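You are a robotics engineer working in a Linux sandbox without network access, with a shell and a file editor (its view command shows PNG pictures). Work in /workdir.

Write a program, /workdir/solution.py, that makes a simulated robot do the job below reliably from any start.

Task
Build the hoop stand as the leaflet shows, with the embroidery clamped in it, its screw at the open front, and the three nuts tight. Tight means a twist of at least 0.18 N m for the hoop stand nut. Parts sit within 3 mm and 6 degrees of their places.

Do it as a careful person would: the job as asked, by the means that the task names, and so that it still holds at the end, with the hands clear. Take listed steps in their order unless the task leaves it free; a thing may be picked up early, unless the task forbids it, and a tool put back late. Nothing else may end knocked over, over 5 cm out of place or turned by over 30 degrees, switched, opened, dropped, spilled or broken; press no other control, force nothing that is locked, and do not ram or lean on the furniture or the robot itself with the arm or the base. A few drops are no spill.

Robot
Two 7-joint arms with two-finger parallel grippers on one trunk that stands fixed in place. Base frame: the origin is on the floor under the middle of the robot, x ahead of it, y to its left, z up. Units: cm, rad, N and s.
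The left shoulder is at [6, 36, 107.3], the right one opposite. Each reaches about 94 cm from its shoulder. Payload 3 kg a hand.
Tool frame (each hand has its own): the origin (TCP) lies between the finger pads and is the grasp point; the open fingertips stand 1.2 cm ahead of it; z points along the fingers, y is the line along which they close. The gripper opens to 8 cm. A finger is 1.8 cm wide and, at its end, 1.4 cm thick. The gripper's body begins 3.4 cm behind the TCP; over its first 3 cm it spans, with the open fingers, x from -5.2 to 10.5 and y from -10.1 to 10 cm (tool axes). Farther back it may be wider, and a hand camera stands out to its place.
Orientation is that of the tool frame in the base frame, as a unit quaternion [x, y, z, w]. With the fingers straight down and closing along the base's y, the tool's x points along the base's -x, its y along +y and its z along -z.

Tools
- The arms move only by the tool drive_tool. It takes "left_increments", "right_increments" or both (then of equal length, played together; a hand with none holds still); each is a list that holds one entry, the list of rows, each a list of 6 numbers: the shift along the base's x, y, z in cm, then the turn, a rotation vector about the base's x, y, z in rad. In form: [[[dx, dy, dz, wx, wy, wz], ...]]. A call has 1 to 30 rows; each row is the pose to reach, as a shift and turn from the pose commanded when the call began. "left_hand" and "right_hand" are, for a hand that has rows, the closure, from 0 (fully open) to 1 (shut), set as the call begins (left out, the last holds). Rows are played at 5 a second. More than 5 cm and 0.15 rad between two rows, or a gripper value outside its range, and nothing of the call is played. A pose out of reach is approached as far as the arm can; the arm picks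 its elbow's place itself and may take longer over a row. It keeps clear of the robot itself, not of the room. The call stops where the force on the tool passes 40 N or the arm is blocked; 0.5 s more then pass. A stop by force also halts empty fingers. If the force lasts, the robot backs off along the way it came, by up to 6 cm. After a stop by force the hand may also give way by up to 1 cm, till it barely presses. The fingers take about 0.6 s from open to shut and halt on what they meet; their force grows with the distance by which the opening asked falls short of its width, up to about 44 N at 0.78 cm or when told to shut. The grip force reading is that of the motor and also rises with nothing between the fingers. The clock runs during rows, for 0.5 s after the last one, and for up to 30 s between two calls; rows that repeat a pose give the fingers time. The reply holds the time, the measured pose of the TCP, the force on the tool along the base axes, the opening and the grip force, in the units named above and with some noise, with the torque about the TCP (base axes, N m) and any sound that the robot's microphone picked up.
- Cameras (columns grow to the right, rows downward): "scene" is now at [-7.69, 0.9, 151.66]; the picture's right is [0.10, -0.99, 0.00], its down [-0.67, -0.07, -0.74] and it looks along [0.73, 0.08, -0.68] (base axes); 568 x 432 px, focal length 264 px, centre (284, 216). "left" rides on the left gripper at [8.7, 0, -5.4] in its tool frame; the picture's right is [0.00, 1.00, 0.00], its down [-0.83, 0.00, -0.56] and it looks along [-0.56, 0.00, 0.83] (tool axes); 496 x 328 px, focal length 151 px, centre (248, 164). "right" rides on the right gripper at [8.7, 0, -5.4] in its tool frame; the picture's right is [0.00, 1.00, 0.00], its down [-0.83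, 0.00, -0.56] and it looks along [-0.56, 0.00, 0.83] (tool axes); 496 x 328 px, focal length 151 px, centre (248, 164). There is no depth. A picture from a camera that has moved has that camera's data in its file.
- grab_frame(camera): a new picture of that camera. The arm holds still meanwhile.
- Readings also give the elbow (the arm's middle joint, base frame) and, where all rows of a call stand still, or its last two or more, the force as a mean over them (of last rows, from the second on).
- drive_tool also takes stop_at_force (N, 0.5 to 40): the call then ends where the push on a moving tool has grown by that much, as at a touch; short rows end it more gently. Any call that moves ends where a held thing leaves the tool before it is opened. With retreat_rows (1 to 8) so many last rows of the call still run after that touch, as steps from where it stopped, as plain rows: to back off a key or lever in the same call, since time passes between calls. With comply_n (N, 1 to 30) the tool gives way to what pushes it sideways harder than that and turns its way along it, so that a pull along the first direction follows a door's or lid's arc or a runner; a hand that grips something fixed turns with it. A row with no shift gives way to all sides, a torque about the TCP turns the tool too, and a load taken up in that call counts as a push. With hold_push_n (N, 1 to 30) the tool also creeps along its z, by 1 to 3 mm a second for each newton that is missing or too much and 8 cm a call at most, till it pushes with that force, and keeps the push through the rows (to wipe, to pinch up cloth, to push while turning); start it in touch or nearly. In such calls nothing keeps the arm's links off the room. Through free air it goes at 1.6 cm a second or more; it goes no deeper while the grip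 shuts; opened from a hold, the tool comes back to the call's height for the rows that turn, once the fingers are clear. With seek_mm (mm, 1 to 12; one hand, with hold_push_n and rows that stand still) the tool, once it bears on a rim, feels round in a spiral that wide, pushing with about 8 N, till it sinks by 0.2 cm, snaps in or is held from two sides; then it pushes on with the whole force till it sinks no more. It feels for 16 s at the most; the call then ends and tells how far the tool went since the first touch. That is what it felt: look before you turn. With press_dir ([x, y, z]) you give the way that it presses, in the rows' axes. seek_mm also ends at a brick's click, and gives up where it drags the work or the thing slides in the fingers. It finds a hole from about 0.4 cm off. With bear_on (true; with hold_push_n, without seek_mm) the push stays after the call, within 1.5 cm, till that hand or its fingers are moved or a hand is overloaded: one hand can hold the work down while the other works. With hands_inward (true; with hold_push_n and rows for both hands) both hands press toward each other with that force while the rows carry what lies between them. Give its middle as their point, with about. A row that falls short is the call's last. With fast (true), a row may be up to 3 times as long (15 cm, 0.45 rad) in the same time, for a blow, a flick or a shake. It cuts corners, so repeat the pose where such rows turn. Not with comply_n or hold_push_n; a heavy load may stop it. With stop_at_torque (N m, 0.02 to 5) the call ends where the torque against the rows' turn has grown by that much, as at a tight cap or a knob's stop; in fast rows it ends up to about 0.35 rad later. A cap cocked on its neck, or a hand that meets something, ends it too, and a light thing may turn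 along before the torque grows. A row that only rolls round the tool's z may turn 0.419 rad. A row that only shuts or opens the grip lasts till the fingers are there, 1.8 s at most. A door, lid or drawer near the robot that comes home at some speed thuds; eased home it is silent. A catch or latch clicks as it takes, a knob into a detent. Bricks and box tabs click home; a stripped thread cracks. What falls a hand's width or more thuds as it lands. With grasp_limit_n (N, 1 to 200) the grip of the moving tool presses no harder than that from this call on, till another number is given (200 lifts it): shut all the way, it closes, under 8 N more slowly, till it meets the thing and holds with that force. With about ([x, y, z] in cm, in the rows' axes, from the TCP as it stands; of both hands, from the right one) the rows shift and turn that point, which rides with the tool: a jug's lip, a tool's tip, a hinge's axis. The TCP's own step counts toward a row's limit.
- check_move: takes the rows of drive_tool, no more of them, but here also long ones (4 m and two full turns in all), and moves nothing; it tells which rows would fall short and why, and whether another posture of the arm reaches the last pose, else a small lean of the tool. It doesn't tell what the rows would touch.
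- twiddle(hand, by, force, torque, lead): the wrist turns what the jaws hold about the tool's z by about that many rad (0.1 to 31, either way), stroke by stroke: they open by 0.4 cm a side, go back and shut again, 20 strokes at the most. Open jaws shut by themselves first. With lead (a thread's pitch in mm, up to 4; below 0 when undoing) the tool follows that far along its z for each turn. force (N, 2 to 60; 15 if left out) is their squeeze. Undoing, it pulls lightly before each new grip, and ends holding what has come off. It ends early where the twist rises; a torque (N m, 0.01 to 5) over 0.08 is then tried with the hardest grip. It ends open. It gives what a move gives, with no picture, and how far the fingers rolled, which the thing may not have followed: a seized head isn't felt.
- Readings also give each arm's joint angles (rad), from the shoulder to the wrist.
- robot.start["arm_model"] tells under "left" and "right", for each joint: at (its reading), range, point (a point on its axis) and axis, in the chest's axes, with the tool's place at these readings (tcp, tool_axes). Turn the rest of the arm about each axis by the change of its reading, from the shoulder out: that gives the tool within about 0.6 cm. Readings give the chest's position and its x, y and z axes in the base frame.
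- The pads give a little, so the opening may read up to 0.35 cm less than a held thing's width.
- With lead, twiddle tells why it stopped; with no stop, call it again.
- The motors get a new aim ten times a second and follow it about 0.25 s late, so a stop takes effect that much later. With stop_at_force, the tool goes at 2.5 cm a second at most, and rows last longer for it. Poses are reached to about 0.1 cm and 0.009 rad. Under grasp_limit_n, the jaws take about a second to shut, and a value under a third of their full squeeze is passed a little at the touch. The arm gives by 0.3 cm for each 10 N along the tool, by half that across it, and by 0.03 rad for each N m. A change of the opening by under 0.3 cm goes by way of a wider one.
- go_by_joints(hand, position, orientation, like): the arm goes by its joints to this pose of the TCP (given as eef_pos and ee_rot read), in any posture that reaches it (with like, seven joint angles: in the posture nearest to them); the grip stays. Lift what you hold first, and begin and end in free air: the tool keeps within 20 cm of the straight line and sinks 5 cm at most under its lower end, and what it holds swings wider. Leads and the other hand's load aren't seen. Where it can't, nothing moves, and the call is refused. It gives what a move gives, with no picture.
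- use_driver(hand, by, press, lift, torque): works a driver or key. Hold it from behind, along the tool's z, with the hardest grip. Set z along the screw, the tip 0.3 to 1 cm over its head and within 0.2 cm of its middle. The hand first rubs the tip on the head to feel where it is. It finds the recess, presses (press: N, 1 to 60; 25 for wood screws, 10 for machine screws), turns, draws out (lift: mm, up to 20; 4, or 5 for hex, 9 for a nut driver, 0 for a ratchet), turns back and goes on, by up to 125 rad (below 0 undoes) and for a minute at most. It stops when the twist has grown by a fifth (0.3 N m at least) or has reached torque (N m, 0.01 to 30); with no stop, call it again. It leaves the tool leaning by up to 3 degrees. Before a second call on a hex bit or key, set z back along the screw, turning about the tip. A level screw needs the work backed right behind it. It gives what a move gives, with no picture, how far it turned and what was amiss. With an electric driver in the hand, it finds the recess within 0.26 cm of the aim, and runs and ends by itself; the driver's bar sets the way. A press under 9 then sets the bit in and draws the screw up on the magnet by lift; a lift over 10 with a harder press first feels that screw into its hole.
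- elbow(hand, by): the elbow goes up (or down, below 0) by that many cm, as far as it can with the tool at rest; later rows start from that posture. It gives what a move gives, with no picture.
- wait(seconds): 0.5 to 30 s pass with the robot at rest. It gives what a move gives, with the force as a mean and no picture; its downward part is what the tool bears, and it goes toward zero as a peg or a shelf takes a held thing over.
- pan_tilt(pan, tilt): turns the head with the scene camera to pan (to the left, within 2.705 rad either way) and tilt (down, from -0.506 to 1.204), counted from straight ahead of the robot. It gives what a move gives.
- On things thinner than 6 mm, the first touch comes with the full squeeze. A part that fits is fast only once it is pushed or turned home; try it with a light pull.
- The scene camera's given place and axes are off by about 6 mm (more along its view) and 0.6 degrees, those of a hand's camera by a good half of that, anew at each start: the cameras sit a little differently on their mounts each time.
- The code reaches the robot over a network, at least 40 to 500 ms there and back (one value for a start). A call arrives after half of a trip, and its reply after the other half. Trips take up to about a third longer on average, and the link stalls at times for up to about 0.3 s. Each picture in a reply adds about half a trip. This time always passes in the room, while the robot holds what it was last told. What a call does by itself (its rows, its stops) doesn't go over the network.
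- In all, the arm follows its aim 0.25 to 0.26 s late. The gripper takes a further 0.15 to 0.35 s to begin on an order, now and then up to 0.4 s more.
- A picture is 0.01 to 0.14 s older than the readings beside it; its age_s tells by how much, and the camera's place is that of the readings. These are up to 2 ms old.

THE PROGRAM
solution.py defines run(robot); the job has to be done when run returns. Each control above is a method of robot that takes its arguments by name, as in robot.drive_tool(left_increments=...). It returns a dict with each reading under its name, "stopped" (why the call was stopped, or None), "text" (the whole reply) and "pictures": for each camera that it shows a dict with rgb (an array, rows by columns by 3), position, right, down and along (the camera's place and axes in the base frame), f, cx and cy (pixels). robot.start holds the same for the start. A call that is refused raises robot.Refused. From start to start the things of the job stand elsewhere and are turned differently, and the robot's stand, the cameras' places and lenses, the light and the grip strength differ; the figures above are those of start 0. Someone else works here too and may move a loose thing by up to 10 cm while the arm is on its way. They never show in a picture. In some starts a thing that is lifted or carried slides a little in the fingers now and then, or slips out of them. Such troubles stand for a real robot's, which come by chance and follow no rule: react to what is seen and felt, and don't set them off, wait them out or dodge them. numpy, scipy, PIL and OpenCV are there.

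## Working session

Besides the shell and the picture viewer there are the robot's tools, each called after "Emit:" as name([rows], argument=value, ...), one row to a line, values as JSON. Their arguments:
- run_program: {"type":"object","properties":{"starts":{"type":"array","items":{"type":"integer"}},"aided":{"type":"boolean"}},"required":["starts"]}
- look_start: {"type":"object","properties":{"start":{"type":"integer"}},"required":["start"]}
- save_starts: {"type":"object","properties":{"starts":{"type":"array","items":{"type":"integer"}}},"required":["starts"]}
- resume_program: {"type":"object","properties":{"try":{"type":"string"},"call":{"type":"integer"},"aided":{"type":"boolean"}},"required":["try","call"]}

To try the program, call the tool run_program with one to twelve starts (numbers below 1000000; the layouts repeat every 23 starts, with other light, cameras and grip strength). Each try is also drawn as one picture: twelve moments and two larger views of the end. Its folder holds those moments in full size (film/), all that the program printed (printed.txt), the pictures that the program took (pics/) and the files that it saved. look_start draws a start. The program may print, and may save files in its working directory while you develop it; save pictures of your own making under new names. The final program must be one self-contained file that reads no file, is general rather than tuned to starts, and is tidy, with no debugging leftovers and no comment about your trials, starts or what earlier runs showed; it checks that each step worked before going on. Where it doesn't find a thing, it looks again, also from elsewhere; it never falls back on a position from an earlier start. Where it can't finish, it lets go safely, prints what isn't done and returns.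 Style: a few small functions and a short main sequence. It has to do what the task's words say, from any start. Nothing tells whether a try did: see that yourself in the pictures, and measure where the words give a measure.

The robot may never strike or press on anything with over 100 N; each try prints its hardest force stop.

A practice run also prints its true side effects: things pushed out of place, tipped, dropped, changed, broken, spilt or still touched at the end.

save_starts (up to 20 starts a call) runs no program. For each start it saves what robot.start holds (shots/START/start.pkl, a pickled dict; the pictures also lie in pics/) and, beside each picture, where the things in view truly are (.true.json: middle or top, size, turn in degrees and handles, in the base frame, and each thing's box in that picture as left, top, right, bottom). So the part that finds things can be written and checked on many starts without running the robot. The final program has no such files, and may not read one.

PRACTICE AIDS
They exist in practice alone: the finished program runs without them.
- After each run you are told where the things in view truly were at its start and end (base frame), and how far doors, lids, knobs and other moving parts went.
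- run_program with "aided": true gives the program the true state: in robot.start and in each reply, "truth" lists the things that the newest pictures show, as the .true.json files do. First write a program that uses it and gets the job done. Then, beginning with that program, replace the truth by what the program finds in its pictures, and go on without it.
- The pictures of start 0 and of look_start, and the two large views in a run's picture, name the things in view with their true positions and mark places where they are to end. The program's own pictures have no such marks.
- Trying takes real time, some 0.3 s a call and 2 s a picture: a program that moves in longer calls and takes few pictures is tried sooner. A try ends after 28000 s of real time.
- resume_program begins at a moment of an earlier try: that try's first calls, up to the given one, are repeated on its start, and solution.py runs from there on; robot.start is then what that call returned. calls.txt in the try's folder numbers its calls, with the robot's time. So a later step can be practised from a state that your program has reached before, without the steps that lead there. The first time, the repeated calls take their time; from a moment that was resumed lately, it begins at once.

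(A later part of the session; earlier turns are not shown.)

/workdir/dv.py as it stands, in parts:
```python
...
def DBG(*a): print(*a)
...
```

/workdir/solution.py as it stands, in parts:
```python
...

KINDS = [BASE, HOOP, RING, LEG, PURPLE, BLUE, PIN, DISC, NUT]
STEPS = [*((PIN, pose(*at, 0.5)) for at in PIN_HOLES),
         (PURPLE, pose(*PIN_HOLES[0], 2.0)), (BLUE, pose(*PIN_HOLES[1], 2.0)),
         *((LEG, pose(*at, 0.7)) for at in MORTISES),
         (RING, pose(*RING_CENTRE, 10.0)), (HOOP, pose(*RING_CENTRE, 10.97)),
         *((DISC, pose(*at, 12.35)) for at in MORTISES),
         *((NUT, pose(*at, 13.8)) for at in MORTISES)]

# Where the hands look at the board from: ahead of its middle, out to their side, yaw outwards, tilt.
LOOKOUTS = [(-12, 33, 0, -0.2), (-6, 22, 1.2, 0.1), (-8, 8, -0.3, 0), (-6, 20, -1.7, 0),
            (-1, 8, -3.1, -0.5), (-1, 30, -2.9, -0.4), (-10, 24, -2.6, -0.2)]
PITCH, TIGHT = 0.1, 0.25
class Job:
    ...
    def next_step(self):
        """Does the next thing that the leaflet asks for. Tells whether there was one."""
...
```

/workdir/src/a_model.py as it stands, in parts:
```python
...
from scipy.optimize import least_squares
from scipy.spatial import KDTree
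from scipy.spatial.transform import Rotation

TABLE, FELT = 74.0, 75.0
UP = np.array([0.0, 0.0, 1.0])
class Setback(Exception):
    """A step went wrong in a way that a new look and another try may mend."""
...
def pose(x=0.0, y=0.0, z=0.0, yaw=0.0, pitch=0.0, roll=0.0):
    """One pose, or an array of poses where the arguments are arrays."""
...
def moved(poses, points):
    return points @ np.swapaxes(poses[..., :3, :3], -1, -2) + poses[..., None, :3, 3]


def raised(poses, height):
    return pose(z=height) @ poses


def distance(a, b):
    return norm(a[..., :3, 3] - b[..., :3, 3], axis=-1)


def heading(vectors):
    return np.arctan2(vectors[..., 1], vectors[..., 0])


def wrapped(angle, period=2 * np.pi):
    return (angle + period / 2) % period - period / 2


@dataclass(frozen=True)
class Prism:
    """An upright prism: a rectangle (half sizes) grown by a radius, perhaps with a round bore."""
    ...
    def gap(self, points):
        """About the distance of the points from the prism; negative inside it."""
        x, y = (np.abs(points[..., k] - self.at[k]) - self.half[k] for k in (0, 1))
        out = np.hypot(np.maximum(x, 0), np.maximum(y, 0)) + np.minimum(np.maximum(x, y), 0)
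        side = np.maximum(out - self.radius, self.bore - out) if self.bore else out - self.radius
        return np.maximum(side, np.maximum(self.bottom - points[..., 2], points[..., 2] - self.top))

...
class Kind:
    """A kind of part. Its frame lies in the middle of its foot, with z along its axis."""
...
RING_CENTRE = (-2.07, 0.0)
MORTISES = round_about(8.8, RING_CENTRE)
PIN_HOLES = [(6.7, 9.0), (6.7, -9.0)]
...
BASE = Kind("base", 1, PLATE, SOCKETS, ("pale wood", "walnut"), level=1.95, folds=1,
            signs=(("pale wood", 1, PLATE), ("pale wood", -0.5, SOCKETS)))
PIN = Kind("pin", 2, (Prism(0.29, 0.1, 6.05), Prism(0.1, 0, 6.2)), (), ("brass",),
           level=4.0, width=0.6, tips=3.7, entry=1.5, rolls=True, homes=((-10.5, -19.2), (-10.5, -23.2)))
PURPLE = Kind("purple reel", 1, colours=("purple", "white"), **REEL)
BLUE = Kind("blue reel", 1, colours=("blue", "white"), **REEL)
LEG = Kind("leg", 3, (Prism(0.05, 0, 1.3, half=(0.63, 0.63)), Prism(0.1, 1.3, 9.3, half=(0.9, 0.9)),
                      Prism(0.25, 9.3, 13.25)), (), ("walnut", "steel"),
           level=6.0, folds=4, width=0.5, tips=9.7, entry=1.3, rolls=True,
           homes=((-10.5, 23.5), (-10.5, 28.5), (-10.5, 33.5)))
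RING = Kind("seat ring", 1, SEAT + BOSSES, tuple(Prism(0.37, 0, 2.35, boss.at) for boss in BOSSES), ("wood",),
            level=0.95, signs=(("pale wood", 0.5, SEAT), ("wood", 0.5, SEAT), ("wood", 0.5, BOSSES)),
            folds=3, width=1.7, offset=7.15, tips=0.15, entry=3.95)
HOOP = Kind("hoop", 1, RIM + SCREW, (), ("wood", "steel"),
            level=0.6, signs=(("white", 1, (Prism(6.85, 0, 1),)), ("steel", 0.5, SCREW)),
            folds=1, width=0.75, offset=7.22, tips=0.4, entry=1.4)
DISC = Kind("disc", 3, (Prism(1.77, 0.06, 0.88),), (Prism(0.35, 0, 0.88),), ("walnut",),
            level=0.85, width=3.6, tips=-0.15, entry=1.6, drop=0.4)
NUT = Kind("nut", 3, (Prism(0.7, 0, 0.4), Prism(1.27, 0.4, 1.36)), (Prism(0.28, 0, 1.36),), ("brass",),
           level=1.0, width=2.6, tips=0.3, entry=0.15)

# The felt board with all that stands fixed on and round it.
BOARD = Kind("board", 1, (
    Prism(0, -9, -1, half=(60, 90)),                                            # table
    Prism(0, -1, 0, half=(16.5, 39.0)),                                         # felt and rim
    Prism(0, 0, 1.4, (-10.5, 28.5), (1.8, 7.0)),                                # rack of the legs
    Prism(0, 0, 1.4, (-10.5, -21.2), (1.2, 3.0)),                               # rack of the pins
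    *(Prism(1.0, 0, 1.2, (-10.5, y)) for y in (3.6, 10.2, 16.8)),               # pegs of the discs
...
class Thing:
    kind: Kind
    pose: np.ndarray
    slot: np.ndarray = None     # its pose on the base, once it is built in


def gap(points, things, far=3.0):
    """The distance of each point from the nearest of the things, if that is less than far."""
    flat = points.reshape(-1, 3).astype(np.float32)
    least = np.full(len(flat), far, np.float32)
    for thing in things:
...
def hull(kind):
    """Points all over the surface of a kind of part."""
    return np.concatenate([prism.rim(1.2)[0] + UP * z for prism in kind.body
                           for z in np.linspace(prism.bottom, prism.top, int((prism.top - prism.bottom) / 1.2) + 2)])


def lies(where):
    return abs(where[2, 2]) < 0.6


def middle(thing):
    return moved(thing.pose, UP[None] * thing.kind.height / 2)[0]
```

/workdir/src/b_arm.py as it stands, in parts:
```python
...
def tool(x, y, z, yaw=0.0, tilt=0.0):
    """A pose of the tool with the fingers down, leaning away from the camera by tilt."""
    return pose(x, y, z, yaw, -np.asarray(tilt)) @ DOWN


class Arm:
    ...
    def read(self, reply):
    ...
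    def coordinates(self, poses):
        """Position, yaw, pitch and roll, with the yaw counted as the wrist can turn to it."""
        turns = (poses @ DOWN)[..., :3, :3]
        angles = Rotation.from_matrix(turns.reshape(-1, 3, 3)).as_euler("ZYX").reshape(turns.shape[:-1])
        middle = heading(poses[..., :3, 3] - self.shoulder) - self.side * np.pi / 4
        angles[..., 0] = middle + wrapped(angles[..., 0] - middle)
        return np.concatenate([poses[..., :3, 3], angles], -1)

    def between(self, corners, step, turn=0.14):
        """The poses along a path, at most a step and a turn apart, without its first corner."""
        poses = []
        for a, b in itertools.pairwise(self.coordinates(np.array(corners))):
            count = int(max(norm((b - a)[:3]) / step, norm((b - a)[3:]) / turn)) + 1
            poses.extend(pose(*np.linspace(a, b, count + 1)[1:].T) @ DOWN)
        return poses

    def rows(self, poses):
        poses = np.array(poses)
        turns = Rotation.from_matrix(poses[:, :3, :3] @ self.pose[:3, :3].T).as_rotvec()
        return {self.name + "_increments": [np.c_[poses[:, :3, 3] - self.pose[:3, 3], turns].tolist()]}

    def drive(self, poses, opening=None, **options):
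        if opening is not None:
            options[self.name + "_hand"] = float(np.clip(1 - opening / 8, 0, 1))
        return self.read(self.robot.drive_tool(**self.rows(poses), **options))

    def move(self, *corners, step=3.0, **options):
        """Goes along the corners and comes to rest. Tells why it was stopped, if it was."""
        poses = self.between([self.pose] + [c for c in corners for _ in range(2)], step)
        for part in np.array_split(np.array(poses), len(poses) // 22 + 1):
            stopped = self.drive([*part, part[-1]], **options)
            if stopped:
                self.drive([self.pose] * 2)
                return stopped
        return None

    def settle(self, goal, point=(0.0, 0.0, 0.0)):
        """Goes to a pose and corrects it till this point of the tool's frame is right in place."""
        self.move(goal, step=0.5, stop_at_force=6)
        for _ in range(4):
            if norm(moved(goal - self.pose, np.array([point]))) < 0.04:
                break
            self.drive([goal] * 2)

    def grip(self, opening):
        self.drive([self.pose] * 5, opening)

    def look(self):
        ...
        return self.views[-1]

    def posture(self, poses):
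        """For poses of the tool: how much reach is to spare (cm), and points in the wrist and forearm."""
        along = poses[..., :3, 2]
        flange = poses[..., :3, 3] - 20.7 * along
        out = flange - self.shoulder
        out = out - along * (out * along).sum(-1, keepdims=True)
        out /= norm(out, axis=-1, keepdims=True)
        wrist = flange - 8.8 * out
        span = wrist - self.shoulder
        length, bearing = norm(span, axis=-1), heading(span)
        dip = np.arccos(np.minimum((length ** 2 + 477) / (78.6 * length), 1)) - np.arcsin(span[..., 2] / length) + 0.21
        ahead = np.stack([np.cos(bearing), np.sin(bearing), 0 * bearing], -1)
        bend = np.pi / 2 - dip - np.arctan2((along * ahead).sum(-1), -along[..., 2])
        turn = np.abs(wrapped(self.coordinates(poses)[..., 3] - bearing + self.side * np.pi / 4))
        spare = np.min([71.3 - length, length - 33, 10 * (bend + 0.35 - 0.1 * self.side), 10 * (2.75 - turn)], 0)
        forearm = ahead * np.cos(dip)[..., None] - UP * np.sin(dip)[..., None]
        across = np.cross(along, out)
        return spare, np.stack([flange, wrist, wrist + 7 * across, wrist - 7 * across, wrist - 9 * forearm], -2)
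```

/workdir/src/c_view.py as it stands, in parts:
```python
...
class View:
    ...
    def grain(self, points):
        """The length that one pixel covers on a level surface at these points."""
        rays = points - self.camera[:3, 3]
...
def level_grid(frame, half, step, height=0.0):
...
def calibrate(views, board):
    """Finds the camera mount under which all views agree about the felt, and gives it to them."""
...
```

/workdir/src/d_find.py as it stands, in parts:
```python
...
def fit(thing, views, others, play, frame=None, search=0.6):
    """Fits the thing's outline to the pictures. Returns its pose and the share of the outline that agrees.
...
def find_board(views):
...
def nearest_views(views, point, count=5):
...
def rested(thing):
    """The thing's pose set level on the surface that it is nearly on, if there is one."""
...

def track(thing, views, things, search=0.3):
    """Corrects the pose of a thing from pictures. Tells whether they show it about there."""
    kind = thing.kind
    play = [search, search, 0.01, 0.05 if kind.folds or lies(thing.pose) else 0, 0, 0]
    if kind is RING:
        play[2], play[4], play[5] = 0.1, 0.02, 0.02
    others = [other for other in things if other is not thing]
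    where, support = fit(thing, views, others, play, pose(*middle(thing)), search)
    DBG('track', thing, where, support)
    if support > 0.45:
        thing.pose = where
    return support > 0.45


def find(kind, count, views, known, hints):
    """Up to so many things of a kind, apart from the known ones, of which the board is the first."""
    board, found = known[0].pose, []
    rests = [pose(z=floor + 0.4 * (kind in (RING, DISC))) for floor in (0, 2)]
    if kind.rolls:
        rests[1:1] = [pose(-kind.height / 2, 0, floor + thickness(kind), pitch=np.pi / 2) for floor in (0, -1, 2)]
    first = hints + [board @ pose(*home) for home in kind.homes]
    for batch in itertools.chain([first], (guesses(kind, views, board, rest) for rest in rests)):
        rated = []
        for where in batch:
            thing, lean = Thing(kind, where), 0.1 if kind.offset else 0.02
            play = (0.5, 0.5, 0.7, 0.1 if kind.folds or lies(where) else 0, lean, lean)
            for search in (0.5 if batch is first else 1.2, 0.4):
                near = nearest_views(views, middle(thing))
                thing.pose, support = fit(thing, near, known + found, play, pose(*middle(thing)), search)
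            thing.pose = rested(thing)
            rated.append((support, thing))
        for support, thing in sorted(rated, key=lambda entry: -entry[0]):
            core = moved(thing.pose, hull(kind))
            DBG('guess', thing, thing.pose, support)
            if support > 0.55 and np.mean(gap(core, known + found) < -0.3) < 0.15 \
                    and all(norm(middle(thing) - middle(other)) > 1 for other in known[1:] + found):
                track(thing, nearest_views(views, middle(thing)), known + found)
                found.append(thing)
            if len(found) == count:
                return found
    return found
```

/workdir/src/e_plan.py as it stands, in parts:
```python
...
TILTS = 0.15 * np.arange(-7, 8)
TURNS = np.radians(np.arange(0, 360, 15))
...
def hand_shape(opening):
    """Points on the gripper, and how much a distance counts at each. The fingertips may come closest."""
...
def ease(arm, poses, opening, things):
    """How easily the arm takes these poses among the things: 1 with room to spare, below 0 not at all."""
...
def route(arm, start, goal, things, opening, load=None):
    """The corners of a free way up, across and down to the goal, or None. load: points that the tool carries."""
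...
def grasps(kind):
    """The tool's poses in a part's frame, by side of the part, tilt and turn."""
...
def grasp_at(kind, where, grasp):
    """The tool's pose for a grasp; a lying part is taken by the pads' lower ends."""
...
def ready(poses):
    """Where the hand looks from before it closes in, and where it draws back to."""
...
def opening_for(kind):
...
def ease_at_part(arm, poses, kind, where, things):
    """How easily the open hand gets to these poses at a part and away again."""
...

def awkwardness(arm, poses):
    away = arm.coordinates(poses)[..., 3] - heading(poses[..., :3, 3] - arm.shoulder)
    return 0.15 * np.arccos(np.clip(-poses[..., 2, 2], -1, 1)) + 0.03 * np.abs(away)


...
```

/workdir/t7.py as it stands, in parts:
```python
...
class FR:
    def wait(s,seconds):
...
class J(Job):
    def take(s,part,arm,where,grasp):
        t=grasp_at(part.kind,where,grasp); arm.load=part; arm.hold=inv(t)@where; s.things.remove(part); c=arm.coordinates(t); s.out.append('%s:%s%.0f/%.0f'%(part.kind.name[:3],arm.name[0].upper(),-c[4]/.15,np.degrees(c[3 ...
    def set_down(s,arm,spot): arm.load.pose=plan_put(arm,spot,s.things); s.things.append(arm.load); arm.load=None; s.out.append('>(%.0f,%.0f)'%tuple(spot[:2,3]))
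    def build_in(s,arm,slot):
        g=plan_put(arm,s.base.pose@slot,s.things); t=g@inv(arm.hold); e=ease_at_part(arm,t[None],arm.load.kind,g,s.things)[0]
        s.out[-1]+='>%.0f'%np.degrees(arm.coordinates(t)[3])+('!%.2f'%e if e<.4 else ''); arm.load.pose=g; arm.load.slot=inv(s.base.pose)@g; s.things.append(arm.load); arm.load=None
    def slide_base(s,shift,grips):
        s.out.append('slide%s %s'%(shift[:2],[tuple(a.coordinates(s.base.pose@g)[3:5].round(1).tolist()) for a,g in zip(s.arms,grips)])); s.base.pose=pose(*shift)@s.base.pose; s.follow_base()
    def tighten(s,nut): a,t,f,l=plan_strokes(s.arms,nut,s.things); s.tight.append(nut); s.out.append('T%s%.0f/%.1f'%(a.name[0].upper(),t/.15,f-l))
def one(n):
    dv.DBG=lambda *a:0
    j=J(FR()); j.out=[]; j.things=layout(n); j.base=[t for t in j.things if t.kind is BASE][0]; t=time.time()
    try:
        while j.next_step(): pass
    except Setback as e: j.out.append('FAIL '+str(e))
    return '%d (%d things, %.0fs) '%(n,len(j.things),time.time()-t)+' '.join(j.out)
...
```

View /workdir/pics/a.png

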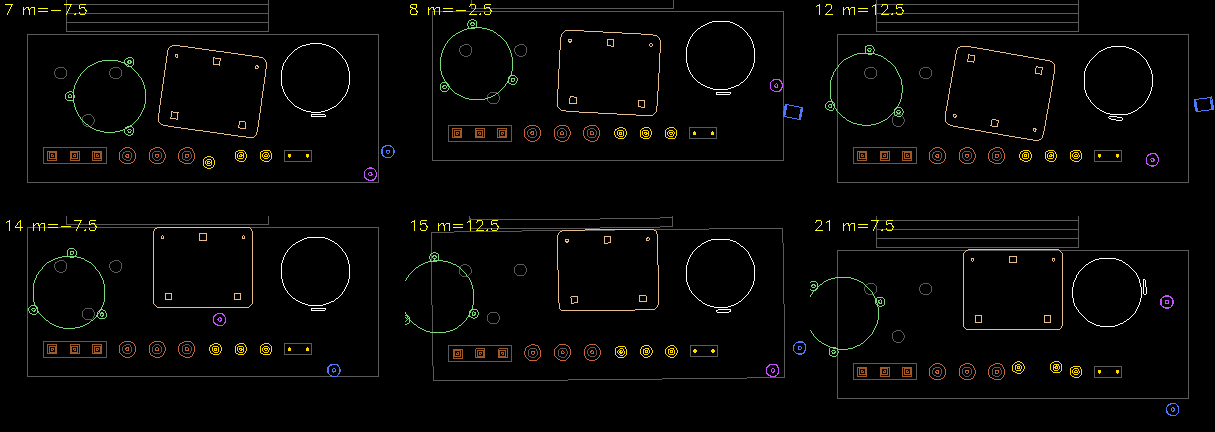

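```bash
cd /workdir && python3 - <<'E'
import re
def sub(f,a,b,n=1):
    s=open(f).read(); assert s.count(a)>=1,(f,a); open(f,'w').write(s.replace(a,b) if n==0 else s.replace(a,b,n))
A,B,D,P='src/a_model.py','src/b_arm.py','src/d_find.py','src/e_plan.py'
sub(A,'@dataclass(frozen=True)\nclass Kind:','@dataclass(frozen=True, eq=False)\nclass Kind:')
sub(A,'''    slot: np.ndarray = None     # its pose on the base, once it is built in
''','''    slot: np.ndarray = None     # its pose on the base, once it is built in
    twist: float = 0.0          # N m that a nut has been drawn to


def without(things, *left_out):
    return [thing for thing in things if thing not in left_out]
''')
sub(B,'''    def between(self, corners, step, turn=0.14):''','''    def turn(self, poses):
        """How far the wrist is turned from the middle of its range."""
        bearing = heading(poses[..., :3, 3] - self.shoulder)
        return wrapped(heading(poses[..., :3, 1]) - np.pi / 2 - bearing + self.side * np.pi / 4)

    def between(self, corners, step, turn):''')
sub(B,'''        turn = np.abs(wrapped(self.coordinates(poses)[..., 3] - bearing + self.side * np.pi / 4))
''','''        turn = np.abs(self.turn(poses))
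''')
sub(B,'def move(self, *corners, step=3.0, **options):','def move(self, *corners, step=3.0, turn=0.14, **options):')
sub(B,'for _ in range(2)], step)','for _ in range(2)], step, turn)')
sub(B,'''        for _ in range(4):
            if norm(''','''        for _ in range(4):
            DBG('settle', moved(goal - self.pose, np.array([point]))[0])
            if norm(''')
sub(B,'''        self.drive([self.pose] * 5, opening)
''','''        self.drive([self.pose] * 4, opening)

    def feel(self, times):
        """The mean of the downward pull on the hand and of the twist about the upright."""
        felt = []
        for _ in range(times):
            self.read(self.robot.wait(seconds=0.5))
            felt.append((-self.force[2], self.twist))
        DBG('feel', np.round(felt, 2).T.tolist())
        return np.mean(felt, 0)
''')
sub(D,'''def track(thing, views, things, search=0.3):
    """Corrects the pose of a thing from pictures. Tells whether they show it about there."""''','''def track(thing, views, things, search=0.3):
    """Corrects the pose of a thing from pictures. Tells whether they show it about there.

    One picture tells the distance of a small thing poorly, so there only a clear difference counts.
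    """''')
sub(D,'''    others = [other for other in things if other is not thing]
    where, support = fit(thing, views, others, play, pose(*middle(thing)), search)
    DBG('track', thing, where, support)
    if support > 0.45:
        thing.pose = where''','''    where, support = fit(thing, views, without(things, thing), play, pose(*middle(thing)), search)
    doubt = 1.5 * views[0].grain(middle(thing)) if len(views) == 1 and kind.radius < 5 else 0
    DBG('track', thing, where, support)
    if support > 0.45 and distance(where, thing.pose) > doubt:
        thing.pose = where''')
sub(D,'''def find(kind, count, views, known, hints):
    """Up to so many things of a kind, apart from the known ones, of which the board is the first."""''','''def find(kind, count, views, known, hints, riders=()):
    """Up to so many things of a kind, apart from the known ones, of which the board is the first.

    hints are the poses to try first; riders are parts built onto the thing, which hide some of it.
    """''')
sub(D,'''                near = nearest_views(views, middle(thing))
                thing.pose, support = fit(thing, near, known + found, play, pose(*middle(thing)), search)
            thing.pose = rested(thing)
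            rated.append((support, thing))
        for support, thing in sorted(''','''                near = nearest_views(views, middle(thing))
                others = known + found + [Thing(rider.kind, thing.pose @ rider.slot) for rider in riders]
                thing.pose, support = fit(thing, near, others, play, pose(*middle(thing)), search)
            thing.pose = rested(thing)
            rated.append((support, thing, near, others))
        for support, thing, near, others in sorted(''')
sub(D,'track(thing, nearest_views(views, middle(thing)), known + found)','track(thing, near, others)')

s=open(P).read()
head=s[:s.index('def awkwardness')]
open(P,'w').write(head+'''def merit(arm, poses, kind, where, things):
    """Like ease_at_part, but lower for a leaning hand and a twisted wrist, and -inf where it cannot be done."""
    rating = ease_at_part(arm, poses, kind, where, things)
    lean, twist = np.arccos(np.clip(-poses[..., 2, 2], -1, 1)), np.abs(arm.turn(poses) - arm.side * np.pi / 4)
    return np.where(rating > 0, np.sqrt(np.abs(rating)) - 0.15 * lean - 0.03 * twist, -np.inf)


def alike(kind):
    """The steps of TURNS after which a part looks the same."""
    return np.arange(0, len(TURNS), len(TURNS) // kind.folds if kind.folds else 1)


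def hover(kind, target):
    return raised(target, kind.entry + (2.6 if kind is HOOP else 1.5))


def plan_grasp(arms, part, things):
    """The best grasp of a part where it is: its merit, the arm and the grasp."""
    local = grasps(part.kind).reshape(-1, 4, 4)
    tools = grasp_at(part.kind, part.pose, local)
    merits = np.array([merit(arm, tools, part.kind, part.pose, without(things, part)) for arm in arms])
    hand, best = np.unravel_index(merits.argmax(), merits.shape)
    return merits.max(), arms[hand], local[best]


def plan_move(arms, part, goal, things, least=0.0):
    """An arm, the part's pose and a grasp with which it can be taken from there to the goal, or None."""
    kind, local, others, options = part.kind, grasps(part.kind), without(things, part), []
    either_end = lies(part.pose) and kind.rolls and not kind.folds
    for arm in arms:
        puts = merit(arm, goal @ local, kind, goal, others)
        puts = np.array([np.roll(puts, -step, -1) for step in alike(kind)])
        for where in [part.pose] + [part.pose @ pose(z=kind.height, pitch=np.pi)] * int(either_end):
            total = merit(arm, grasp_at(kind, where, local), kind, where, others) + puts.max(0)
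            options += [(total[at], arm, where, local[at], TURNS[alike(kind)[puts.argmax(0)[at]]])
                        for at in map(tuple, np.argwhere(total > least))]
    for _, arm, where, grasp, turn in sorted(options, key=lambda option: -option[0])[:12]:
        take = grasp_at(kind, where, grasp)
        load = moved(inv(take) @ where, hull(kind))
        put = goal @ pose(yaw=turn) @ inv(where) @ take
        way = route(arm, ready(take), hover(kind, put), others, kind.width, load)
        if way and route(arm, arm.pose, ready(take), things, opening_for(kind)):
            DBG('plan', arm, take, put, _)
            return arm, where, grasp
    return None


def plan_put(arm, goal, things):
    """The goal turned so that the arm can set its load there as it holds it."""
    kind = arm.load.kind
    goals = goal @ pose(yaw=TURNS[alike(kind)])
    for lift in (0, 0.5):
        merits = merit(arm, raised(goals @ inv(arm.hold), lift), kind, goal, things)
        if merits.max() > -np.inf:
            return goals[merits.argmax()]
    raise Setback(f"the place for the {kind.name} is out of reach")


def fixtures(board):
    return Thing(Kind("fixtures", 1, BOARD.body[2:]), board.pose)


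def free_spots(part, goal, things):
    """Free places on the felt where a part can wait on its way to the goal, the best first."""
    kind = part.kind
    points = level_grid(things[0].pose, (15 - kind.radius, 37.5 - kind.radius), 1.0).reshape(-1, 3)
    yaws = heading(goal[:3, 0]) + np.radians([0, 60, -60, 105, -105] if kind.offset else [0])
    spots = pose(*points.T, yaws[:, None]).reshape(-1, 4, 4)
    room = gap(moved(spots, hull(kind)), [fixtures(things[0])] + without(things[1:], part)).min(-1)
    worth = room - 0.03 * distance(spots, part.pose) - 0.06 * distance(spots, goal) - 0.05 * spots[:, 0, 3]
    chosen = []
    for spot in spots[room > 0.9][np.argsort(-worth[room > 0.9])]:
        if all(distance(spot, other) > 3 or spot[:3, 0] @ other[:3, 0] < 0.9 for other in chosen):
            chosen.append(spot)
            yield spot


def remoteness(arms, points):
    return np.min([norm((points - arm.shoulder)[..., :2], axis=-1) for arm in arms], 0)


def side_grips(arms, base, way, things):
    """Poses of both shut hands beside the base from which they can go along the way, or None."""
    quarters = round(heading(base.pose[:3, 0]) / (np.pi / 2))
    frame, half = base.pose @ pose(yaw=-quarters * np.pi / 2), (8.9 if quarters % 2 else 11)
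    stops = pose(*way[[0, len(way) // 2, -1]].T)[:, None]
    for along in (-5.5, -7, -3, 0):
        hands = []
        for arm in arms:
            tools = np.concatenate([frame @ tool(along, arm.side * (half + out), 1.9, yaw, TILTS[3:-3])
                                    for yaw, out in ((0, 2.3), (-arm.side * np.pi / 2, 1.8), (np.pi, 2.3))])
            rating = ease(arm, stops @ tools, 0, things).min(0)
            if rating.max() > 0:
                hands.append(tools[np.argmax((rating > 0) * (rating - tools[:, 2, 2]))])
        if len(hands) == 2:
            return hands
    return None


def plan_slide(arms, base, holes, things):
    """How to slide the base so that these holes, and less urgently the legs' holes, are within easy reach.

    Returns the cost, the shift, the two hands' poses and the points that all this sweeps over.
    """
    shifts = level_grid(pose(-7), (10, 14), 0.5).reshape(-1, 3)
    now, later = (remoteness(arms, moved(base.pose, np.array([(*at, 0) for at in group])) + shifts[:, None]).max(1)
                  for group in (holes, MORTISES))
    costs = np.maximum(now, 83) + 0.5 * np.maximum(later, 84) + 0.08 * norm(shifts, axis=1) + shifts.any(1)
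    apart = [fixtures(things[0])] + [thing for thing in without(things[1:], base) if thing.slot is None]
    rim = moved(base.pose, hull(BASE))
    needed = np.minimum(gap(rim, apart) - 0.05, 0.7)
    for index in np.argsort(costs):
        way = np.linspace(0, 1, int(norm(shifts[index]) / 1.5) + 2)[:, None] * shifts[index]
        if not way.any():
            return costs[index], None, None, None
        hands = (gap(rim + way[:, None], apart) >= needed).all() and side_grips(arms, base, way, things)
        if hands:
            swept = np.concatenate([rim, *moved(np.array(hands), hand_shape(0)[0])]) + way[:, None]
            return costs[index], shifts[index], hands, swept.reshape(-1, 3)


def plan_strokes(arms, nut, things):
    """The arm, its grasp of a nut where a stroke begins, and the angle of a stroke."""
    where, options = pose(*nut.pose[:2, 3], FELT + NUT_HOME), []
    for arm in arms:
        local = grasps(NUT)[0]
        ratings = ease_at_part(arm, where @ local, NUT, where, without(things, nut))
        for tilt, first, count in itertools.product(range(len(TILTS)), range(len(TURNS)), range(2, 11)):
            least = ratings[tilt, first - np.arange(count + 1)].min()
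            if least > 0:
                facing = np.cos(TURNS[first] - count * TURNS[1] / 2)
                worth = np.log(count) + np.log(least + 0.2) - 1.5 * abs(TILTS[tilt]) + 0.05 * facing
                options.append((worth, arm, local[tilt, first], count * TURNS[1]))
    if not options:
        raise Setback("a nut is out of reach")
    return max(options, key=lambda option: option[0])[1:]
''')
sub(A,'from scipy.spatial import KDTree\n','')
sub(A,'''# The felt board with all''','''KINDS = [BASE, HOOP, RING, LEG, PURPLE, BLUE, PIN, DISC, NUT]
STEPS = [*((PIN, pose(*at, 0.5)) for at in PIN_HOLES),
         (PURPLE, pose(*PIN_HOLES[0], 2.0)), (BLUE, pose(*PIN_HOLES[1], 2.0)),
         *((LEG, pose(*at, 0.7)) for at in MORTISES),
         (RING, pose(*RING_CENTRE, 10.0)), (HOOP, pose(*RING_CENTRE, 10.97)),
         *((DISC, pose(*at, 12.35)) for at in MORTISES),
         *((NUT, pose(*at, 13.8)) for at in MORTISES)]
NUT_HOME, LEAD = 13.25, 0.1 / (2 * np.pi)   # a tight nut's height on the base, and its way down for each rad
SNUG, TIGHT, AMPLE = 0.08, 0.2, 0.26        # twists on a nut, N m

# The felt board with all''')
E
cat > src/f_job.py <<'E'


# ---------------------------------------------------------------- the job

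# Where the hands look at the board from: ahead of its middle, out to their side, yaw outwards, tilt.
LOOKOUTS = [(-12, 33, 0, -0.2), (-6, 22, 1.2, 0.1), (-8, 8, -0.3, 0), (-6, 20, -1.7, 0),
            (-1, 8, -3.1, -0.5), (-1, 30, -2.9, -0.4), (-10, 24, -2.6, -0.2)]

# Where a part is tried if it does not go in: across and along the line of sight.
PROBES = [(0, 0), (0, 0.2), (0, -0.2), (0.18, 0.1), (-0.18, -0.1), (-0.18, 0.1), (0.18, -0.1),
          (0, 0.4), (0, -0.4), (0, 0.65), (0, -0.65)]


class Bench:
    """Knows where things are and takes the hands safely among them."""

    def __init__(self, robot):
        self.robot = robot
        self.arms = [Arm(robot, "left"), Arm(robot, "right")]
        self.things = []    # all that is known and in no hand, the board first
        self.base = None

    def loose(self, *kinds):
        return [thing for thing in self.things if thing.kind in kinds and thing.slot is None]

    def built(self, *kinds):
        return [thing for thing in self.things if thing.kind in kinds and thing.slot is not None]

    def open_steps(self):
        return [(kind, slot) for kind, slot in STEPS
                if not any(distance(part.slot, slot) < 1 for part in self.built(kind))]

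    def carrier(self):
        """The arm that has a part in its fingers, if there is one."""
        for arm in self.arms:
            if arm.load and not -0.45 < arm.width - arm.load.kind.width < 0.5:
                arm.load = None
        return next((arm for arm in self.arms if arm.load), None)

    def follow_base(self):
        for part in self.built(*KINDS):
            part.pose = self.base.pose @ part.slot

    def go(self, arm, goal, opening=None):
        """Takes the hand to the goal through free air."""
        load = moved(arm.hold, hull(arm.load.kind)) if arm.load else None
        for start in (arm.pose, raised(arm.pose, 2), raised(arm.pose, 5)):
            way = route(arm, start, goal, self.things, arm.width if opening is None else opening, load)
            if way:
                if arm.move(start, *way, opening=opening) or distance(arm.pose, goal) > 1:
                    raise Setback(f"the {arm.name} hand did not get through")
                return
        raise Setback(f"the {arm.name} hand has no free way")

    def travel(self, arm, goal, opening=None):
        """Like go, after sending the other hand to its rest."""
        other, = without(self.arms, arm)
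        if distance(other.pose, other.rest) > 3:
            self.go(other, other.rest)
        self.go(arm, goal, opening)

    def look_round(self, arm):
        views = []
        for x, y, yaw, tilt in LOOKOUTS:
            lookout = self.things[0].pose @ tool(x, y * arm.side, 20, yaw * arm.side, tilt)
            while arm.posture(lookout)[0] < 1.5 and lookout[0, 3] > 60:
                lookout = pose(-1) @ lookout
            self.travel(arm, lookout, 8)
            views.append(arm.look())
        if self.base is None:
            arm.mount = calibrate(views, self.things[0].pose)
        return views

    def survey(self):
        """Looks at the board from all sides and finds the base and, with both hands free, every loose part."""
        if self.base is None:
            for arm in self.arms:
                arm.move(raised(arm.pose, max(0, 102 - arm.pose[2, 3])), arm.rest, opening=8)
            self.things = [find_board([arm.look() for arm in self.arms])]
        views = [view for arm in without(self.arms, self.carrier()) for view in self.look_round(arm)]
        if self.base is None:
            self.things = [find_board(views)]
        hints = [part.pose for part in self.loose(BASE)]
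        bases = find(BASE, 1, views, self.things[:1], hints, self.built(*KINDS))
        if not bases:
            raise Setback("the base is not in sight")
        self.base = bases[0]
        self.follow_base()
        known = self.things[:1] + bases + self.built(*KINDS)
        for kind in KINDS[1:]:
            count, hints = kind.count - len(self.built(kind)), [part.pose for part in self.loose(kind)]
            known += self.loose(kind) if self.carrier() or not count else find(kind, count, views, known, hints)
        self.things = known
        DBG('things', self)

    def check_stand(self, arm):
        """Corrects the base's pose from a new view, which it returns. If the hoop hides the base, it stands in."""
        view = arm.look()
        things = self.things + ([Thing(arm.load.kind, arm.pose @ arm.hold)] if arm.load else [])
        if not any(track(mark, [view], things, search=0.6) for mark in [self.base] + self.built(HOOP)):
            raise Setback("the stand is not where it was")
        self.follow_base()
        return view

    def check_seat(self, arm, part):
        """Sees that a part is in its place on the stand."""
        view = self.check_stand(arm)
        seen = track(part, [view], self.things)
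        DBG('placed', part, self.base.pose @ part.slot, self)
        if not seen or distance(part.pose, self.base.pose @ part.slot) > 0.7:
            part.slot = None
            raise Setback(f"the {part.kind.name} is not in its place")


class Hands(Bench):
    """Takes, carries and sets down parts."""

    def close_in(self, arm, kind, target):
        """Lowers the open hand onto a part and grips it. Returns the target in the hand's frame."""
        if arm.move(raised(target, 2.2), step=1.0) or arm.move(raised(target, 0.3), step=0.5, stop_at_force=6):
            arm.move(raised(arm.pose, 3))
            raise Setback(f"the hand met something over the {kind.name}")
        return self.pinch(arm, kind, target)

    def pinch(self, arm, kind, target):
        arm.settle(target)
        error = inv(arm.pose) @ target
        arm.grip(0)
        if not -0.45 < arm.width - kind.width < 0.3:
            self.let_go(arm, kind)
            raise Setback(f"the fingers missed the {kind.name}")
        return pose(error[0, 3], 0, error[2, 3], pitch=error[0, 2])

    def let_go(self, arm, kind):
        arm.grip(max(opening_for(kind), arm.width + 1))
        arm.move(raised(arm.pose, 2.2), ready(arm.pose), step=1.0)

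    def take(self, part, arm, where, grasp):
        kind, part.pose = part.kind, where
        self.travel(arm, ready(grasp_at(kind, where, grasp)), opening_for(kind))
        if not track(part, [arm.look()], self.things) or distance(part.pose, where) > 0.7:
            raise Setback(f"the {kind.name} is not where it was")
        target = grasp_at(kind, part.pose, grasp)
        arm.hold = self.close_in(arm, kind, target) @ inv(target) @ part.pose
        arm.load = part
        self.things.remove(part)
        DBG('held', arm, 'gripped')
        threaded = max(kind.entry - 1.7, 0) if part.pose[2, 3] > FELT + 1.8 else 0
        arm.move(raised(arm.pose, 2.2 + threaded), raised(ready(arm.pose), threaded), step=0.7)
        DBG('held', arm, 'lifted')
        self.check_grip(arm)

    def check_grip(self, arm):
        if self.carrier() is not arm:
            raise Setback("a part has slipped out of the fingers")

    def check_hold(self, arm, view):
        """Sees how the part sits in the fingers now."""
        self.check_grip(arm)
        held = Thing(arm.load.kind, arm.pose @ arm.hold)
        _, unmoved = fit(held, [view], self.things, (0.03, 0.03, 0.03, 0.002, 0.002, 0.002), arm.pose, 0.1)
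        where, support = fit(held, [view], self.things, (0.1, 0.02, 0.1, 0.003, 0.05, 0.003), arm.pose, 0.6)
        DBG('hold', arm, where, unmoved, support)
        if support > max(unmoved + 0.25, 0.5) or (held.kind.offset and support > 0.45):
            arm.hold = inv(arm.pose) @ where

    def lower(self, arm, target, entry, drop=0.0):
        """Lowers the hand to the target from over the rim of a hole, till it touches. Tells how far short it is."""
        arm.move(raised(arm.pose, target[2, 3] + (drop or -0.35) - arm.pose[2, 3]), step=0.15, stop_at_force=3)
        self.check_grip(arm)
        DBG('down', arm, target @ arm.hold, self)
        return arm.pose[2, 3] - target[2, 3]

    def nut_bites(self, arm, target):
        """Presses a nut onto its stud and tries by a light pull whether the thread has taken it."""
        weight = arm.feel(3)[0]
        self.lower(arm, target, NUT.entry)
        pressed = arm.pose
        arm.move(raised(pressed, 0.35), step=0.1)
        if arm.feel(3)[0] < weight + 0.45:
            return False
        arm.move(pressed, step=0.1)
        return True

    def insert(self, arm, goal):
        """Feels for the hole round the goal and slides the load in."""
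        kind, target = arm.load.kind, goal @ inv(arm.hold)
        for probe in PROBES:
            aim = pose(*pose(yaw=heading(target[:3, 1]))[:3, :2] @ probe) @ target
            arm.settle(raised(aim, kind.entry + 0.3), arm.hold[:3, 3])
            DBG('over', arm, goal, self)
            if self.nut_bites(arm, aim) if kind is NUT else self.lower(arm, aim, kind.entry, kind.drop) < kind.entry / 2:
                return
            arm.move(raised(arm.pose, aim[2, 3] + kind.entry + 0.3 - arm.pose[2, 3]), step=0.5)
        arm.move(hover(kind, target), step=0.5)
        raise Setback(f"the {kind.name} does not go into its place")

    def release(self, arm, goal):
        part, where = arm.load, arm.pose @ arm.hold
        part.pose, arm.load = pose(*where[:2, 3] - goal[:2, 3]) @ goal, None
        self.things.append(part)
        self.let_go(arm, part.kind)
        return part

    def set_down(self, arm, spot):
        goal = plan_put(arm, spot, self.things)
        self.travel(arm, hover(arm.load.kind, goal @ inv(arm.hold)))
        self.check_hold(arm, arm.look())
        self.insert(arm, goal) if arm.load.kind.homes else self.lower(arm, goal @ inv(arm.hold), 0)
        self.release(arm, goal)

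    def build_in(self, arm, slot):
        """Sets the load into its place on the base and checks that it sits there."""
        goal = plan_put(arm, self.base.pose @ slot, self.things)
        slot = inv(self.base.pose) @ goal
        self.travel(arm, hover(arm.load.kind, goal @ inv(arm.hold)))
        self.check_hold(arm, self.check_stand(arm))
        self.insert(arm, self.base.pose @ slot)
        part = self.release(arm, self.base.pose @ slot)
        part.slot = slot
        self.check_seat(arm, part)

    def park(self, part, goal, suits):
        """Moves a part to a place to wait that suits: a free hole for a pin or leg, else the felt."""
        holes = (self.base.pose @ slot for kind, slot in self.open_steps() if kind is part.kind)
        for spot in itertools.islice(holes if part.kind.homes else free_spots(part, goal, self.things), 40):
            plan = suits(Thing(part.kind, spot)) and plan_move(self.arms, part, spot, self.things)
            if plan:
                self.take(part, *plan)
                self.set_down(plan[0], spot)
                return True
        return False

    def slide_base(self, shift, grips):
        """Slides the base between both hands."""
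        for arm in self.arms:
            self.go(arm, arm.rest, 0)
        for arm, grip in zip(self.arms, grips):
            self.go(arm, raised(self.base.pose @ grip, 7))
        for arm, grip in zip(self.arms, grips):
            self.check_stand(arm)
            if arm.move(raised(self.base.pose @ grip, 3), self.base.pose @ grip, step=0.5, stop_at_force=6):
                arm.move(raised(arm.pose, 4))
                raise Setback("the hand met something beside the base")
        left, right = self.arms
        between = left.pose[:3, 3] - right.pose[:3, 3]
        steps = pose(*(np.r_[np.zeros(6), np.linspace(0, 1, 24)][:, None] * shift).T)
        reply = self.robot.drive_tool(**left.rows(steps @ left.pose), **right.rows(steps @ right.pose),
                                      hands_inward=True, hold_push_n=12, about=(between / 2).tolist())
        self.base.pose = pose(*shift) @ self.base.pose
        self.follow_base()
        for arm in self.arms:
            arm.read(reply)
            away = pose(*between / norm(between) * arm.side * 0.7) @ arm.pose
            arm.move(away, raised(away, 9), step=1.0)
        track(self.base, [arm.look() for arm in self.arms], self.things, search=2.0)
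        self.check_stand(left)


class Job(Hands):
    """The leaflet's steps."""

    def draw_base_near(self, holes):
        """Brings these holes of the base within easy reach, after clearing its way."""
        small = (PURPLE, BLUE, NUT)
        for _ in range(5):
            if remoteness(self.arms, moved(self.base.pose, np.array([(*at, 0) for at in holes]))).max() < 86:
                return
            plans = [(plan_slide(self.arms, self.base, holes, without(self.things, *self.loose(*kinds))), bother, kinds)
                     for bother, kinds in ((0, ()), (0.7, small), (4, (*small, RING, HOOP)))]
            (_, shift, hands, swept), _, kinds = min(plans, key=lambda plan: plan[0][0] + plan[1])
            DBG('slide', [round(plan[0][0], 1) for plan in plans], shift)
            if shift is None:
                return
            if not kinds:
                return self.slide_base(shift, inv(self.base.pose) @ hands)
            part = min(self.loose(*kinds), key=lambda part: gap(swept, [part]).min())
            if not self.park(part, self.base.pose, lambda there: gap(swept, [there]).min() > 1.5):
                raise Setback(f"the {part.kind.name} is in the way of the base")

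    def clear_front(self):
        """Moves the discs and nuts that the ring and hoop would keep the hands from."""
        top = [Thing(kind, self.base.pose @ slot) for kind, slot in STEPS if kind.offset]
        for part in self.loose(DISC, NUT):
            def in_the_open(there, least=0.85):
                return plan_grasp(self.arms, there, without(self.things, part) + top)[0] > least

            if not in_the_open(part, 0.45):
                self.park(part, self.base.pose, in_the_open)

    def fetch(self, kind, goal):
        """Takes a loose part so that it can go to the goal, by way of another place where that is needed."""
        for least in (0.9, 0.9, 0.0, 0.0):
            parts = sorted(self.loose(kind), key=lambda part: distance(part.pose, goal))
            for part in parts:
                plan = plan_move(self.arms, part, goal, self.things, least)
                if plan:
                    self.take(part, *plan)
                    return plan[0]
            for part in parts:
                others = without(self.things, part)
                if self.park(part, goal, lambda there: plan_move(self.arms, there, goal, others, least + 0.1)):
                    break
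        raise Setback(f"no {kind.name} is in sight and within reach")

    def add_next_part(self):
        kind = self.open_steps()[0][0]
        if not self.carrier():
            self.draw_base_near(PIN_HOLES if kind in (PIN, PURPLE, BLUE) else MORTISES)
            if kind is RING:
                self.clear_front()
        slot = max((slot for same, slot in self.open_steps() if same is kind),
                   key=lambda slot: remoteness(self.arms[kind is PIN:], (self.base.pose @ slot)[:3, 3]))
        DBG('step', kind, slot)
        self.build_in(self.carrier() or self.fetch(kind, self.base.pose @ slot), slot)

    def centre_hoop(self):
        """Sees whether the hoop lies true in the ring, and shifts it by its rim if not."""
        hoop, = self.built(HOOP)
        _, arm, grasp = plan_grasp(self.arms, hoop, self.things)
        self.travel(arm, ready(hoop.pose @ grasp), opening_for(HOOP))
        for _ in range(3):
            self.check_seat(arm, hoop)
            goal = self.base.pose @ hoop.slot
            if distance(hoop.pose, goal) < 0.13 and abs(hoop.pose[:3, 0] @ goal[:3, 1]) < 0.04:
                return
            self.close_in(arm, HOOP, hoop.pose @ grasp)
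            arm.settle(goal @ grasp, inv(grasp)[:3, 3])
            self.let_go(arm, HOOP)

    def stroke(self, arm, nut, start, angle, twist):
        """Turns the gripped nut on by up to this angle. Tells whether the wrist felt the twist."""
        turned = strained = 0.0
        felt = arm.twist if nut.twist else 0.0
        for _ in range(14):
            step = min(angle - turned, angle if max(felt, nut.twist) < SNUG else max(twist - felt, 0.04))
            goal = pose(*start[:3, 3] - UP * LEAD * (turned + step), -turned - step) @ pose(*-start[:3, 3]) @ start
            stopped = arm.move(goal, turn=0.14 if step > 0.3 else 0.05, stop_at_torque=SNUG if step > 0.3 else 0.3)
            step = np.clip(wrapped(heading(start[:3, 1]) - heading(arm.pose[:3, 1])) - turned, 0, step)
            turned, strained = turned + step, strained + step * (felt > TIGHT)
            nut.slot = raised(nut.slot, max(-LEAD * step, NUT_HOME - nut.slot[2, 3]))
            felt = arm.feel(4)[1] if stopped or arm.twist > SNUG else 0.0
            nut.twist = max(nut.twist, felt) if felt > SNUG else nut.twist
            DBG('stroke', arm, turned, stopped)
            if felt > twist or strained > 0.4:
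                return True
            if turned > angle - 0.1:
                break
        return False

    def tighten(self, nut, twist):
        """Turns a nut clockwise, stroke by stroke, till the wrist feels this twist."""
        arm, grasp, angle = plan_strokes(self.arms, nut, self.things)
        DBG('strokes', arm.name, arm.coordinates(pose(*nut.pose[:3, 3]) @ grasp), angle)
        self.travel(arm, ready(pose(*nut.pose[:3, 3]) @ grasp), opening_for(NUT))
        self.check_seat(arm, nut)
        for count in range(int(9 * 2 * np.pi / angle)):
            start = pose(*(self.base.pose @ nut.slot)[:3, 3]) @ grasp
            if count:
                arm.grip(opening_for(NUT))
                arm.move(start, turn=0.3, fast=True)
            (self.pinch if count else self.close_in)(arm, NUT, start)
            if self.stroke(arm, nut, start, angle, twist):
                return self.let_go(arm, NUT)
        self.let_go(arm, NUT)
        raise Setback("a nut does not get tight")

    def clamp_hoop(self):
        """Runs all nuts down on the centred hoop, then draws them tight."""
        if not any(nut.twist for nut in self.built(NUT)):
            self.centre_hoop()
        for enough, twist in ((SNUG, SNUG), (TIGHT, AMPLE)):
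            for nut in self.built(NUT)[::-1]:
                if nut.twist < enough:
                    self.tighten(nut, twist)

    def finish(self):
        """Sets down what is still held, takes the hands away and tells what is not done."""
        for arm in sorted(self.arms, key=lambda arm: -distance(arm.pose, arm.rest)):
            try:
                if arm is self.carrier():
                    self.set_down(arm, arm.load.pose)
                self.go(arm, arm.rest)
            except (Setback, self.robot.Refused) as setback:
                print("At the end:", setback)
        undone = [f"a {kind.name} is not built in" for kind, _ in self.open_steps()]
        undone += ["a nut is not tight" for nut in self.built(NUT) if nut.twist < TIGHT]
        print("Not done: " + "; ".join(undone) if undone else "The hoop stand is built and its nuts are tight.")
        DBG('end', self)


def run(robot):
    job = Job(robot)
    for _ in range(6):
        try:
            job.survey()
            while job.open_steps():
                job.add_next_part()
            job.clamp_hoop()
            break
        except (Setback, robot.Refused) as setback:
            print("Looking again:", setback)
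    job.finish()
E
python3 - <<'E'
s=open('/workdir/t7.py').read()
s=s.replace("""    def tighten(s,nut): a,t,f,l=plan_strokes(s.arms,nut,s.things); s.tight.append(nut); s.out.append('T%s%.0f/%.1f'%(a.name[0].upper(),t/.15,f-l))""",
"""    def centre_hoop(s): m,a,g=plan_grasp(s.arms,s.built(HOOP)[0],s.things); s.out.append('C%s%.1f'%(a.name[0].upper(),m))
    def tighten(s,nut,tw): a,g,an=plan_strokes(s.arms,nut,s.things); nut.twist=1; s.out.append('T%s%.0f/%.1f'%(a.name[0].upper(),-a.coordinates(g)[4]/.15,an))""")
s=s.replace("        while j.next_step(): pass\n","        while j.open_steps(): j.add_next_part()\n        j.clamp_hoop()\n")
s=s.replace("s.out.append('slide%s %s'%(shift[:2],[tuple(a.coordinates(s.base.pose@g)[3:5].round(1).tolist()) for a,g in zip(s.arms,grips)]))","s.out.append('SLIDE%s'%(shift[:2]))")
s=s.replace("s.out.append('%s:%s%.0f/%.0f'%(part.kind.name[:3],arm.name[0].upper(),-c[4]/.15,np.degrees(c[3])))","e=ease_at_part(arm,t[None],part.kind,where,s.things)[0]; s.out.append('%s%s%d'%(part.kind.name[:2],arm.name[0].upper(),round(-c[4]/.15))+('?%.1f'%e if e<.4 else ''))")
s=s.replace("s.out[-1]+='>%.0f'%np.degrees(arm.coordinates(t)[3])+('!%.2f'%e if e<.4 else '')","s.out[-1]+=('!%.1f'%e if e<.4 else '')")
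open('/workdir/t7.py','w').write(s)
E
export OMP_NUM_THREADS=1; time python3 t7.py 0:23
```

```text
0 (17 things, 6s) SLIDE[-6.5  0. ] piL2 piR3 puL4 blR3 leL3 leL2 leL-2 nuR0 >(70,-13) seL0 hoR0 diR4?0.2 diR3 diL-1 nuL3 nuR1 nuL0 CL1.0 TL-0/2.6 TL-0/2.6 TL3/1.3
1 (17 things, 49s) blR0 >(62,-36) SLIDE[-6.5  5. ] piL4 piR2 puR-6!0.3 blR2 leR3 leR2 leL2 seL0 hoR0 diR4 diL2 FAIL no disc is in sight and within reach
2 (17 things, 5s) SLIDE[-6.5 -1. ] piL2 piR3 puL-4 blR-3 leL3 leL2 leL2 nuR0 >(71,-14) seL0 hoR0 diR4 diR2 diL-1 nuR-4 nuR3 nuL0 CL1.0 TL-0/2.6 TR-0/2.6 TL4/1.3
3 (17 things, 44s) SLIDE[-6.5  5. ] piL4 piR2 puL3 blR2 leR3 leR2 leL2 seL0 hoR0 diR4 diL2 FAIL no disc is in sight and within reach
4 (17 things, 9s) puL0 >(71,21) SLIDE[-6.5 -1. ] piL2 piR3 puL2 blR3 leL3 leL2 leL2 nuR0 >(71,-14) seL0 hoR0 diR4 diR2 diL-1 nuR-4 nuR3 nuR1 CL1.0 TL-0/2.6 TR-0/2.6 TL4/1.3
5 (17 things, 5s) SLIDE[-6.5 -1. ] piL2 piR3 puL2 blR3 leL3 leL2 leL2 nuR0 >(71,-14) seL0 hoR0 diR4 diR2 diL-1 nuR-4 nuR3 nuR1 CL1.0 TL-0/2.6 TR-0/2.6 TL4/1.3
6 (17 things, 9s) blL0 >(71,21) SLIDE[-6.5 -1. ] piL2 piR3 puR0 >(71,-15) puL3 blL-6!0.1 leL3 leL2 leL2 nuR0 >(71,-14) seL0 hoR0 diR4 diR2 diL-1 nuR-4 nuR3 nuR1 CL1.0 TL-0/2.6 TR-0/2.6 TL4/1.3
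7 (17 things, 37s) nuR0 >(62,-21) nuR0 >(62,-15) SLIDE[-3.5 -0.5] piR4 piR1 puR-4 blR1 leR2 leR2 leL2 nuL-5?0.2 >(78,11) seL0 hoR0 diR4?0.2 diL2 diR0 nuR2 nuL0 nuR1 CR1.0 TR-0/2.6 TL-0/2.6 TR2/1.6
8 (17 things, 173s) SLIDE[-2.   0.5] piL4!0.1 piR4 puR0 >(67,-14) puL-6!0.3 blR-5 leR6 leL2 leL2 nuR1 >(76,-18) seL0 hoR0 diR4!0.2 diL0 FAIL no disc is in sight and within reach
9 (17 things, 46s) SLIDE[-6.5  1. ] piL3 piR2 puL3 blR2 leR3 leL2 leL2 nuR-4?0.0 >(71,-17) seL0 hoR0 diR4 diL-1 FAIL no disc is in sight and within reach
10 (17 things, 46s) SLIDE[-6.5  1. ] piL3 piR2 puR0 >(70,-18) puL3 blR2 leR3 leL2 leL2 nuR1 >(69,-17) seL0 hoR0 diR4 diL-1 FAIL no disc is in sight and within reach
11 (17 things, 16s) blR0 >(62,-21) SLIDE[-6.5 -5.5] piL2 piR3 puR-4 >(73,17) puL2 blR3 leL3 leL2 leL2 nuL0 >(72,17) nuL0 >(62,3) seL0 hoR1 diR4 diL0 diL-1 nuL3 nuR3 nuL2 CL1.0 TL-0/2.6 TR-0/2.6 TL3/1.3
12 (17 things, 6s) piL0 piL0 puR1 blR3 >(62,-16) blL1 leL3 leL2 leL2 seL0 hoR0 >(78,-7) hoL1 diL2 diL2 diL-1 nuL3 nuL2 nuL0 CL1.0 TL-0/2.6 TL3/1.8 TL3/1.3
13 (17 things, 48s) SLIDE[-6.5  6. ] piL1 piL3 puL1 blL-4 leL2 leL2 leL-2 seL0 hoR2 diL2 diR4?0.4 FAIL no disc is in sight and within reach
14 (17 things, 140s) puR0 >(72,-40) SLIDE[-6.5 -5.5] piR-6!0.3 piR3 puR-5!0.2 blR3 leR4 leL2 leR5 nuL2 >(77,2) nuR0 >(67,-12) seL3 hoR0 diR4 diL2 diR2 nuR-4 nuR2 nuR3 CR1.0 TR-0/2.6 TR-0/2.6 TR4/1.6
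15 (17 things, 53s) SLIDE[-6.5  3.5] piL3 piL-5 puL-4 blR1 >(76,0) blL-5 leL3 leL2 leL2 seL1 hoR3!0.3 diL3 diL1 FAIL no disc is in sight and within reach
16 (17 things, 52s) SLIDE[-6.5 -1. ] piL2 piR3 puL3 blR-5 leL3 leL2 leL2 nuL-5?0.4 >(63,-6) seL0 hoR0 diR4 diR2 diL-1 nuL3 nuR1 FAIL no nut is in sight and within reach
17 (17 things, 5s) SLIDE[-6.5 -1. ] piL2 piR3 puL2 blR3 leL3 leL2 leL2 nuR0 >(71,-14) seL0 hoR0 diR4 diR2 diL-1 nuR-4 nuR3 nuL0 CL1.0 TL-0/2.6 TR-0/2.6 TL4/1.3
18 (17 things, 5s) SLIDE[-6.5 -1. ] piL2 piR3 puL-6 blR3 leL3 leL2 leL2 nuR0 >(71,-14) seL0 hoR0 diR4 diR2 diL-1 nuR-4 nuR3 nuR1 CL1.0 TL-0/2.6 TR-0/2.6 TL4/1.3
19 (17 things, 44s) SLIDE[-6.5  6. ] piL-5 piR2 puR-5!0.3 blR2 leR3 leR2 leL2 seL1 hoR0 diR4?0.4 diL2 FAIL no disc is in sight and within reach
20 (17 things, 6s) SLIDE[-6.5 -1. ] piL2 piR3 puR0 >(72,-15) puL3 blR3 leL3 leL2 leL2 nuR0 >(62,-11) seL0 hoR0 diR4 diR2 diL-1 nuL3 nuR1 nuL0 CL1.0 TL-0/2.6 TR-0/2.6 TL4/1.3
21 (17 things, 47s) nuL0 >(64,4) SLIDE[-6.5  6. ] piL1 piL3 puR0 >(72,-3) puL1 blL3 leL2 leL2 leL-2 seL0 hoR2!0.3 diL2 diR4?0.4 FAIL no disc is in sight and within reach
22 (17 things, 5s) SLIDE[-6.5 -0.5] piL2 piR3 puL2 blR3 leL3 leL2 leL2 nuR0 >(71,-14) seL0 hoR0 diR4?0.4 diR3 diL-1 nuL3 nuR1 nuL0 CL1.0 TL-0/2.6 TR-0/2.6 TL3/1.3
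real	7m14.367s
user	14m4.741s
sys	0m3.194s
```

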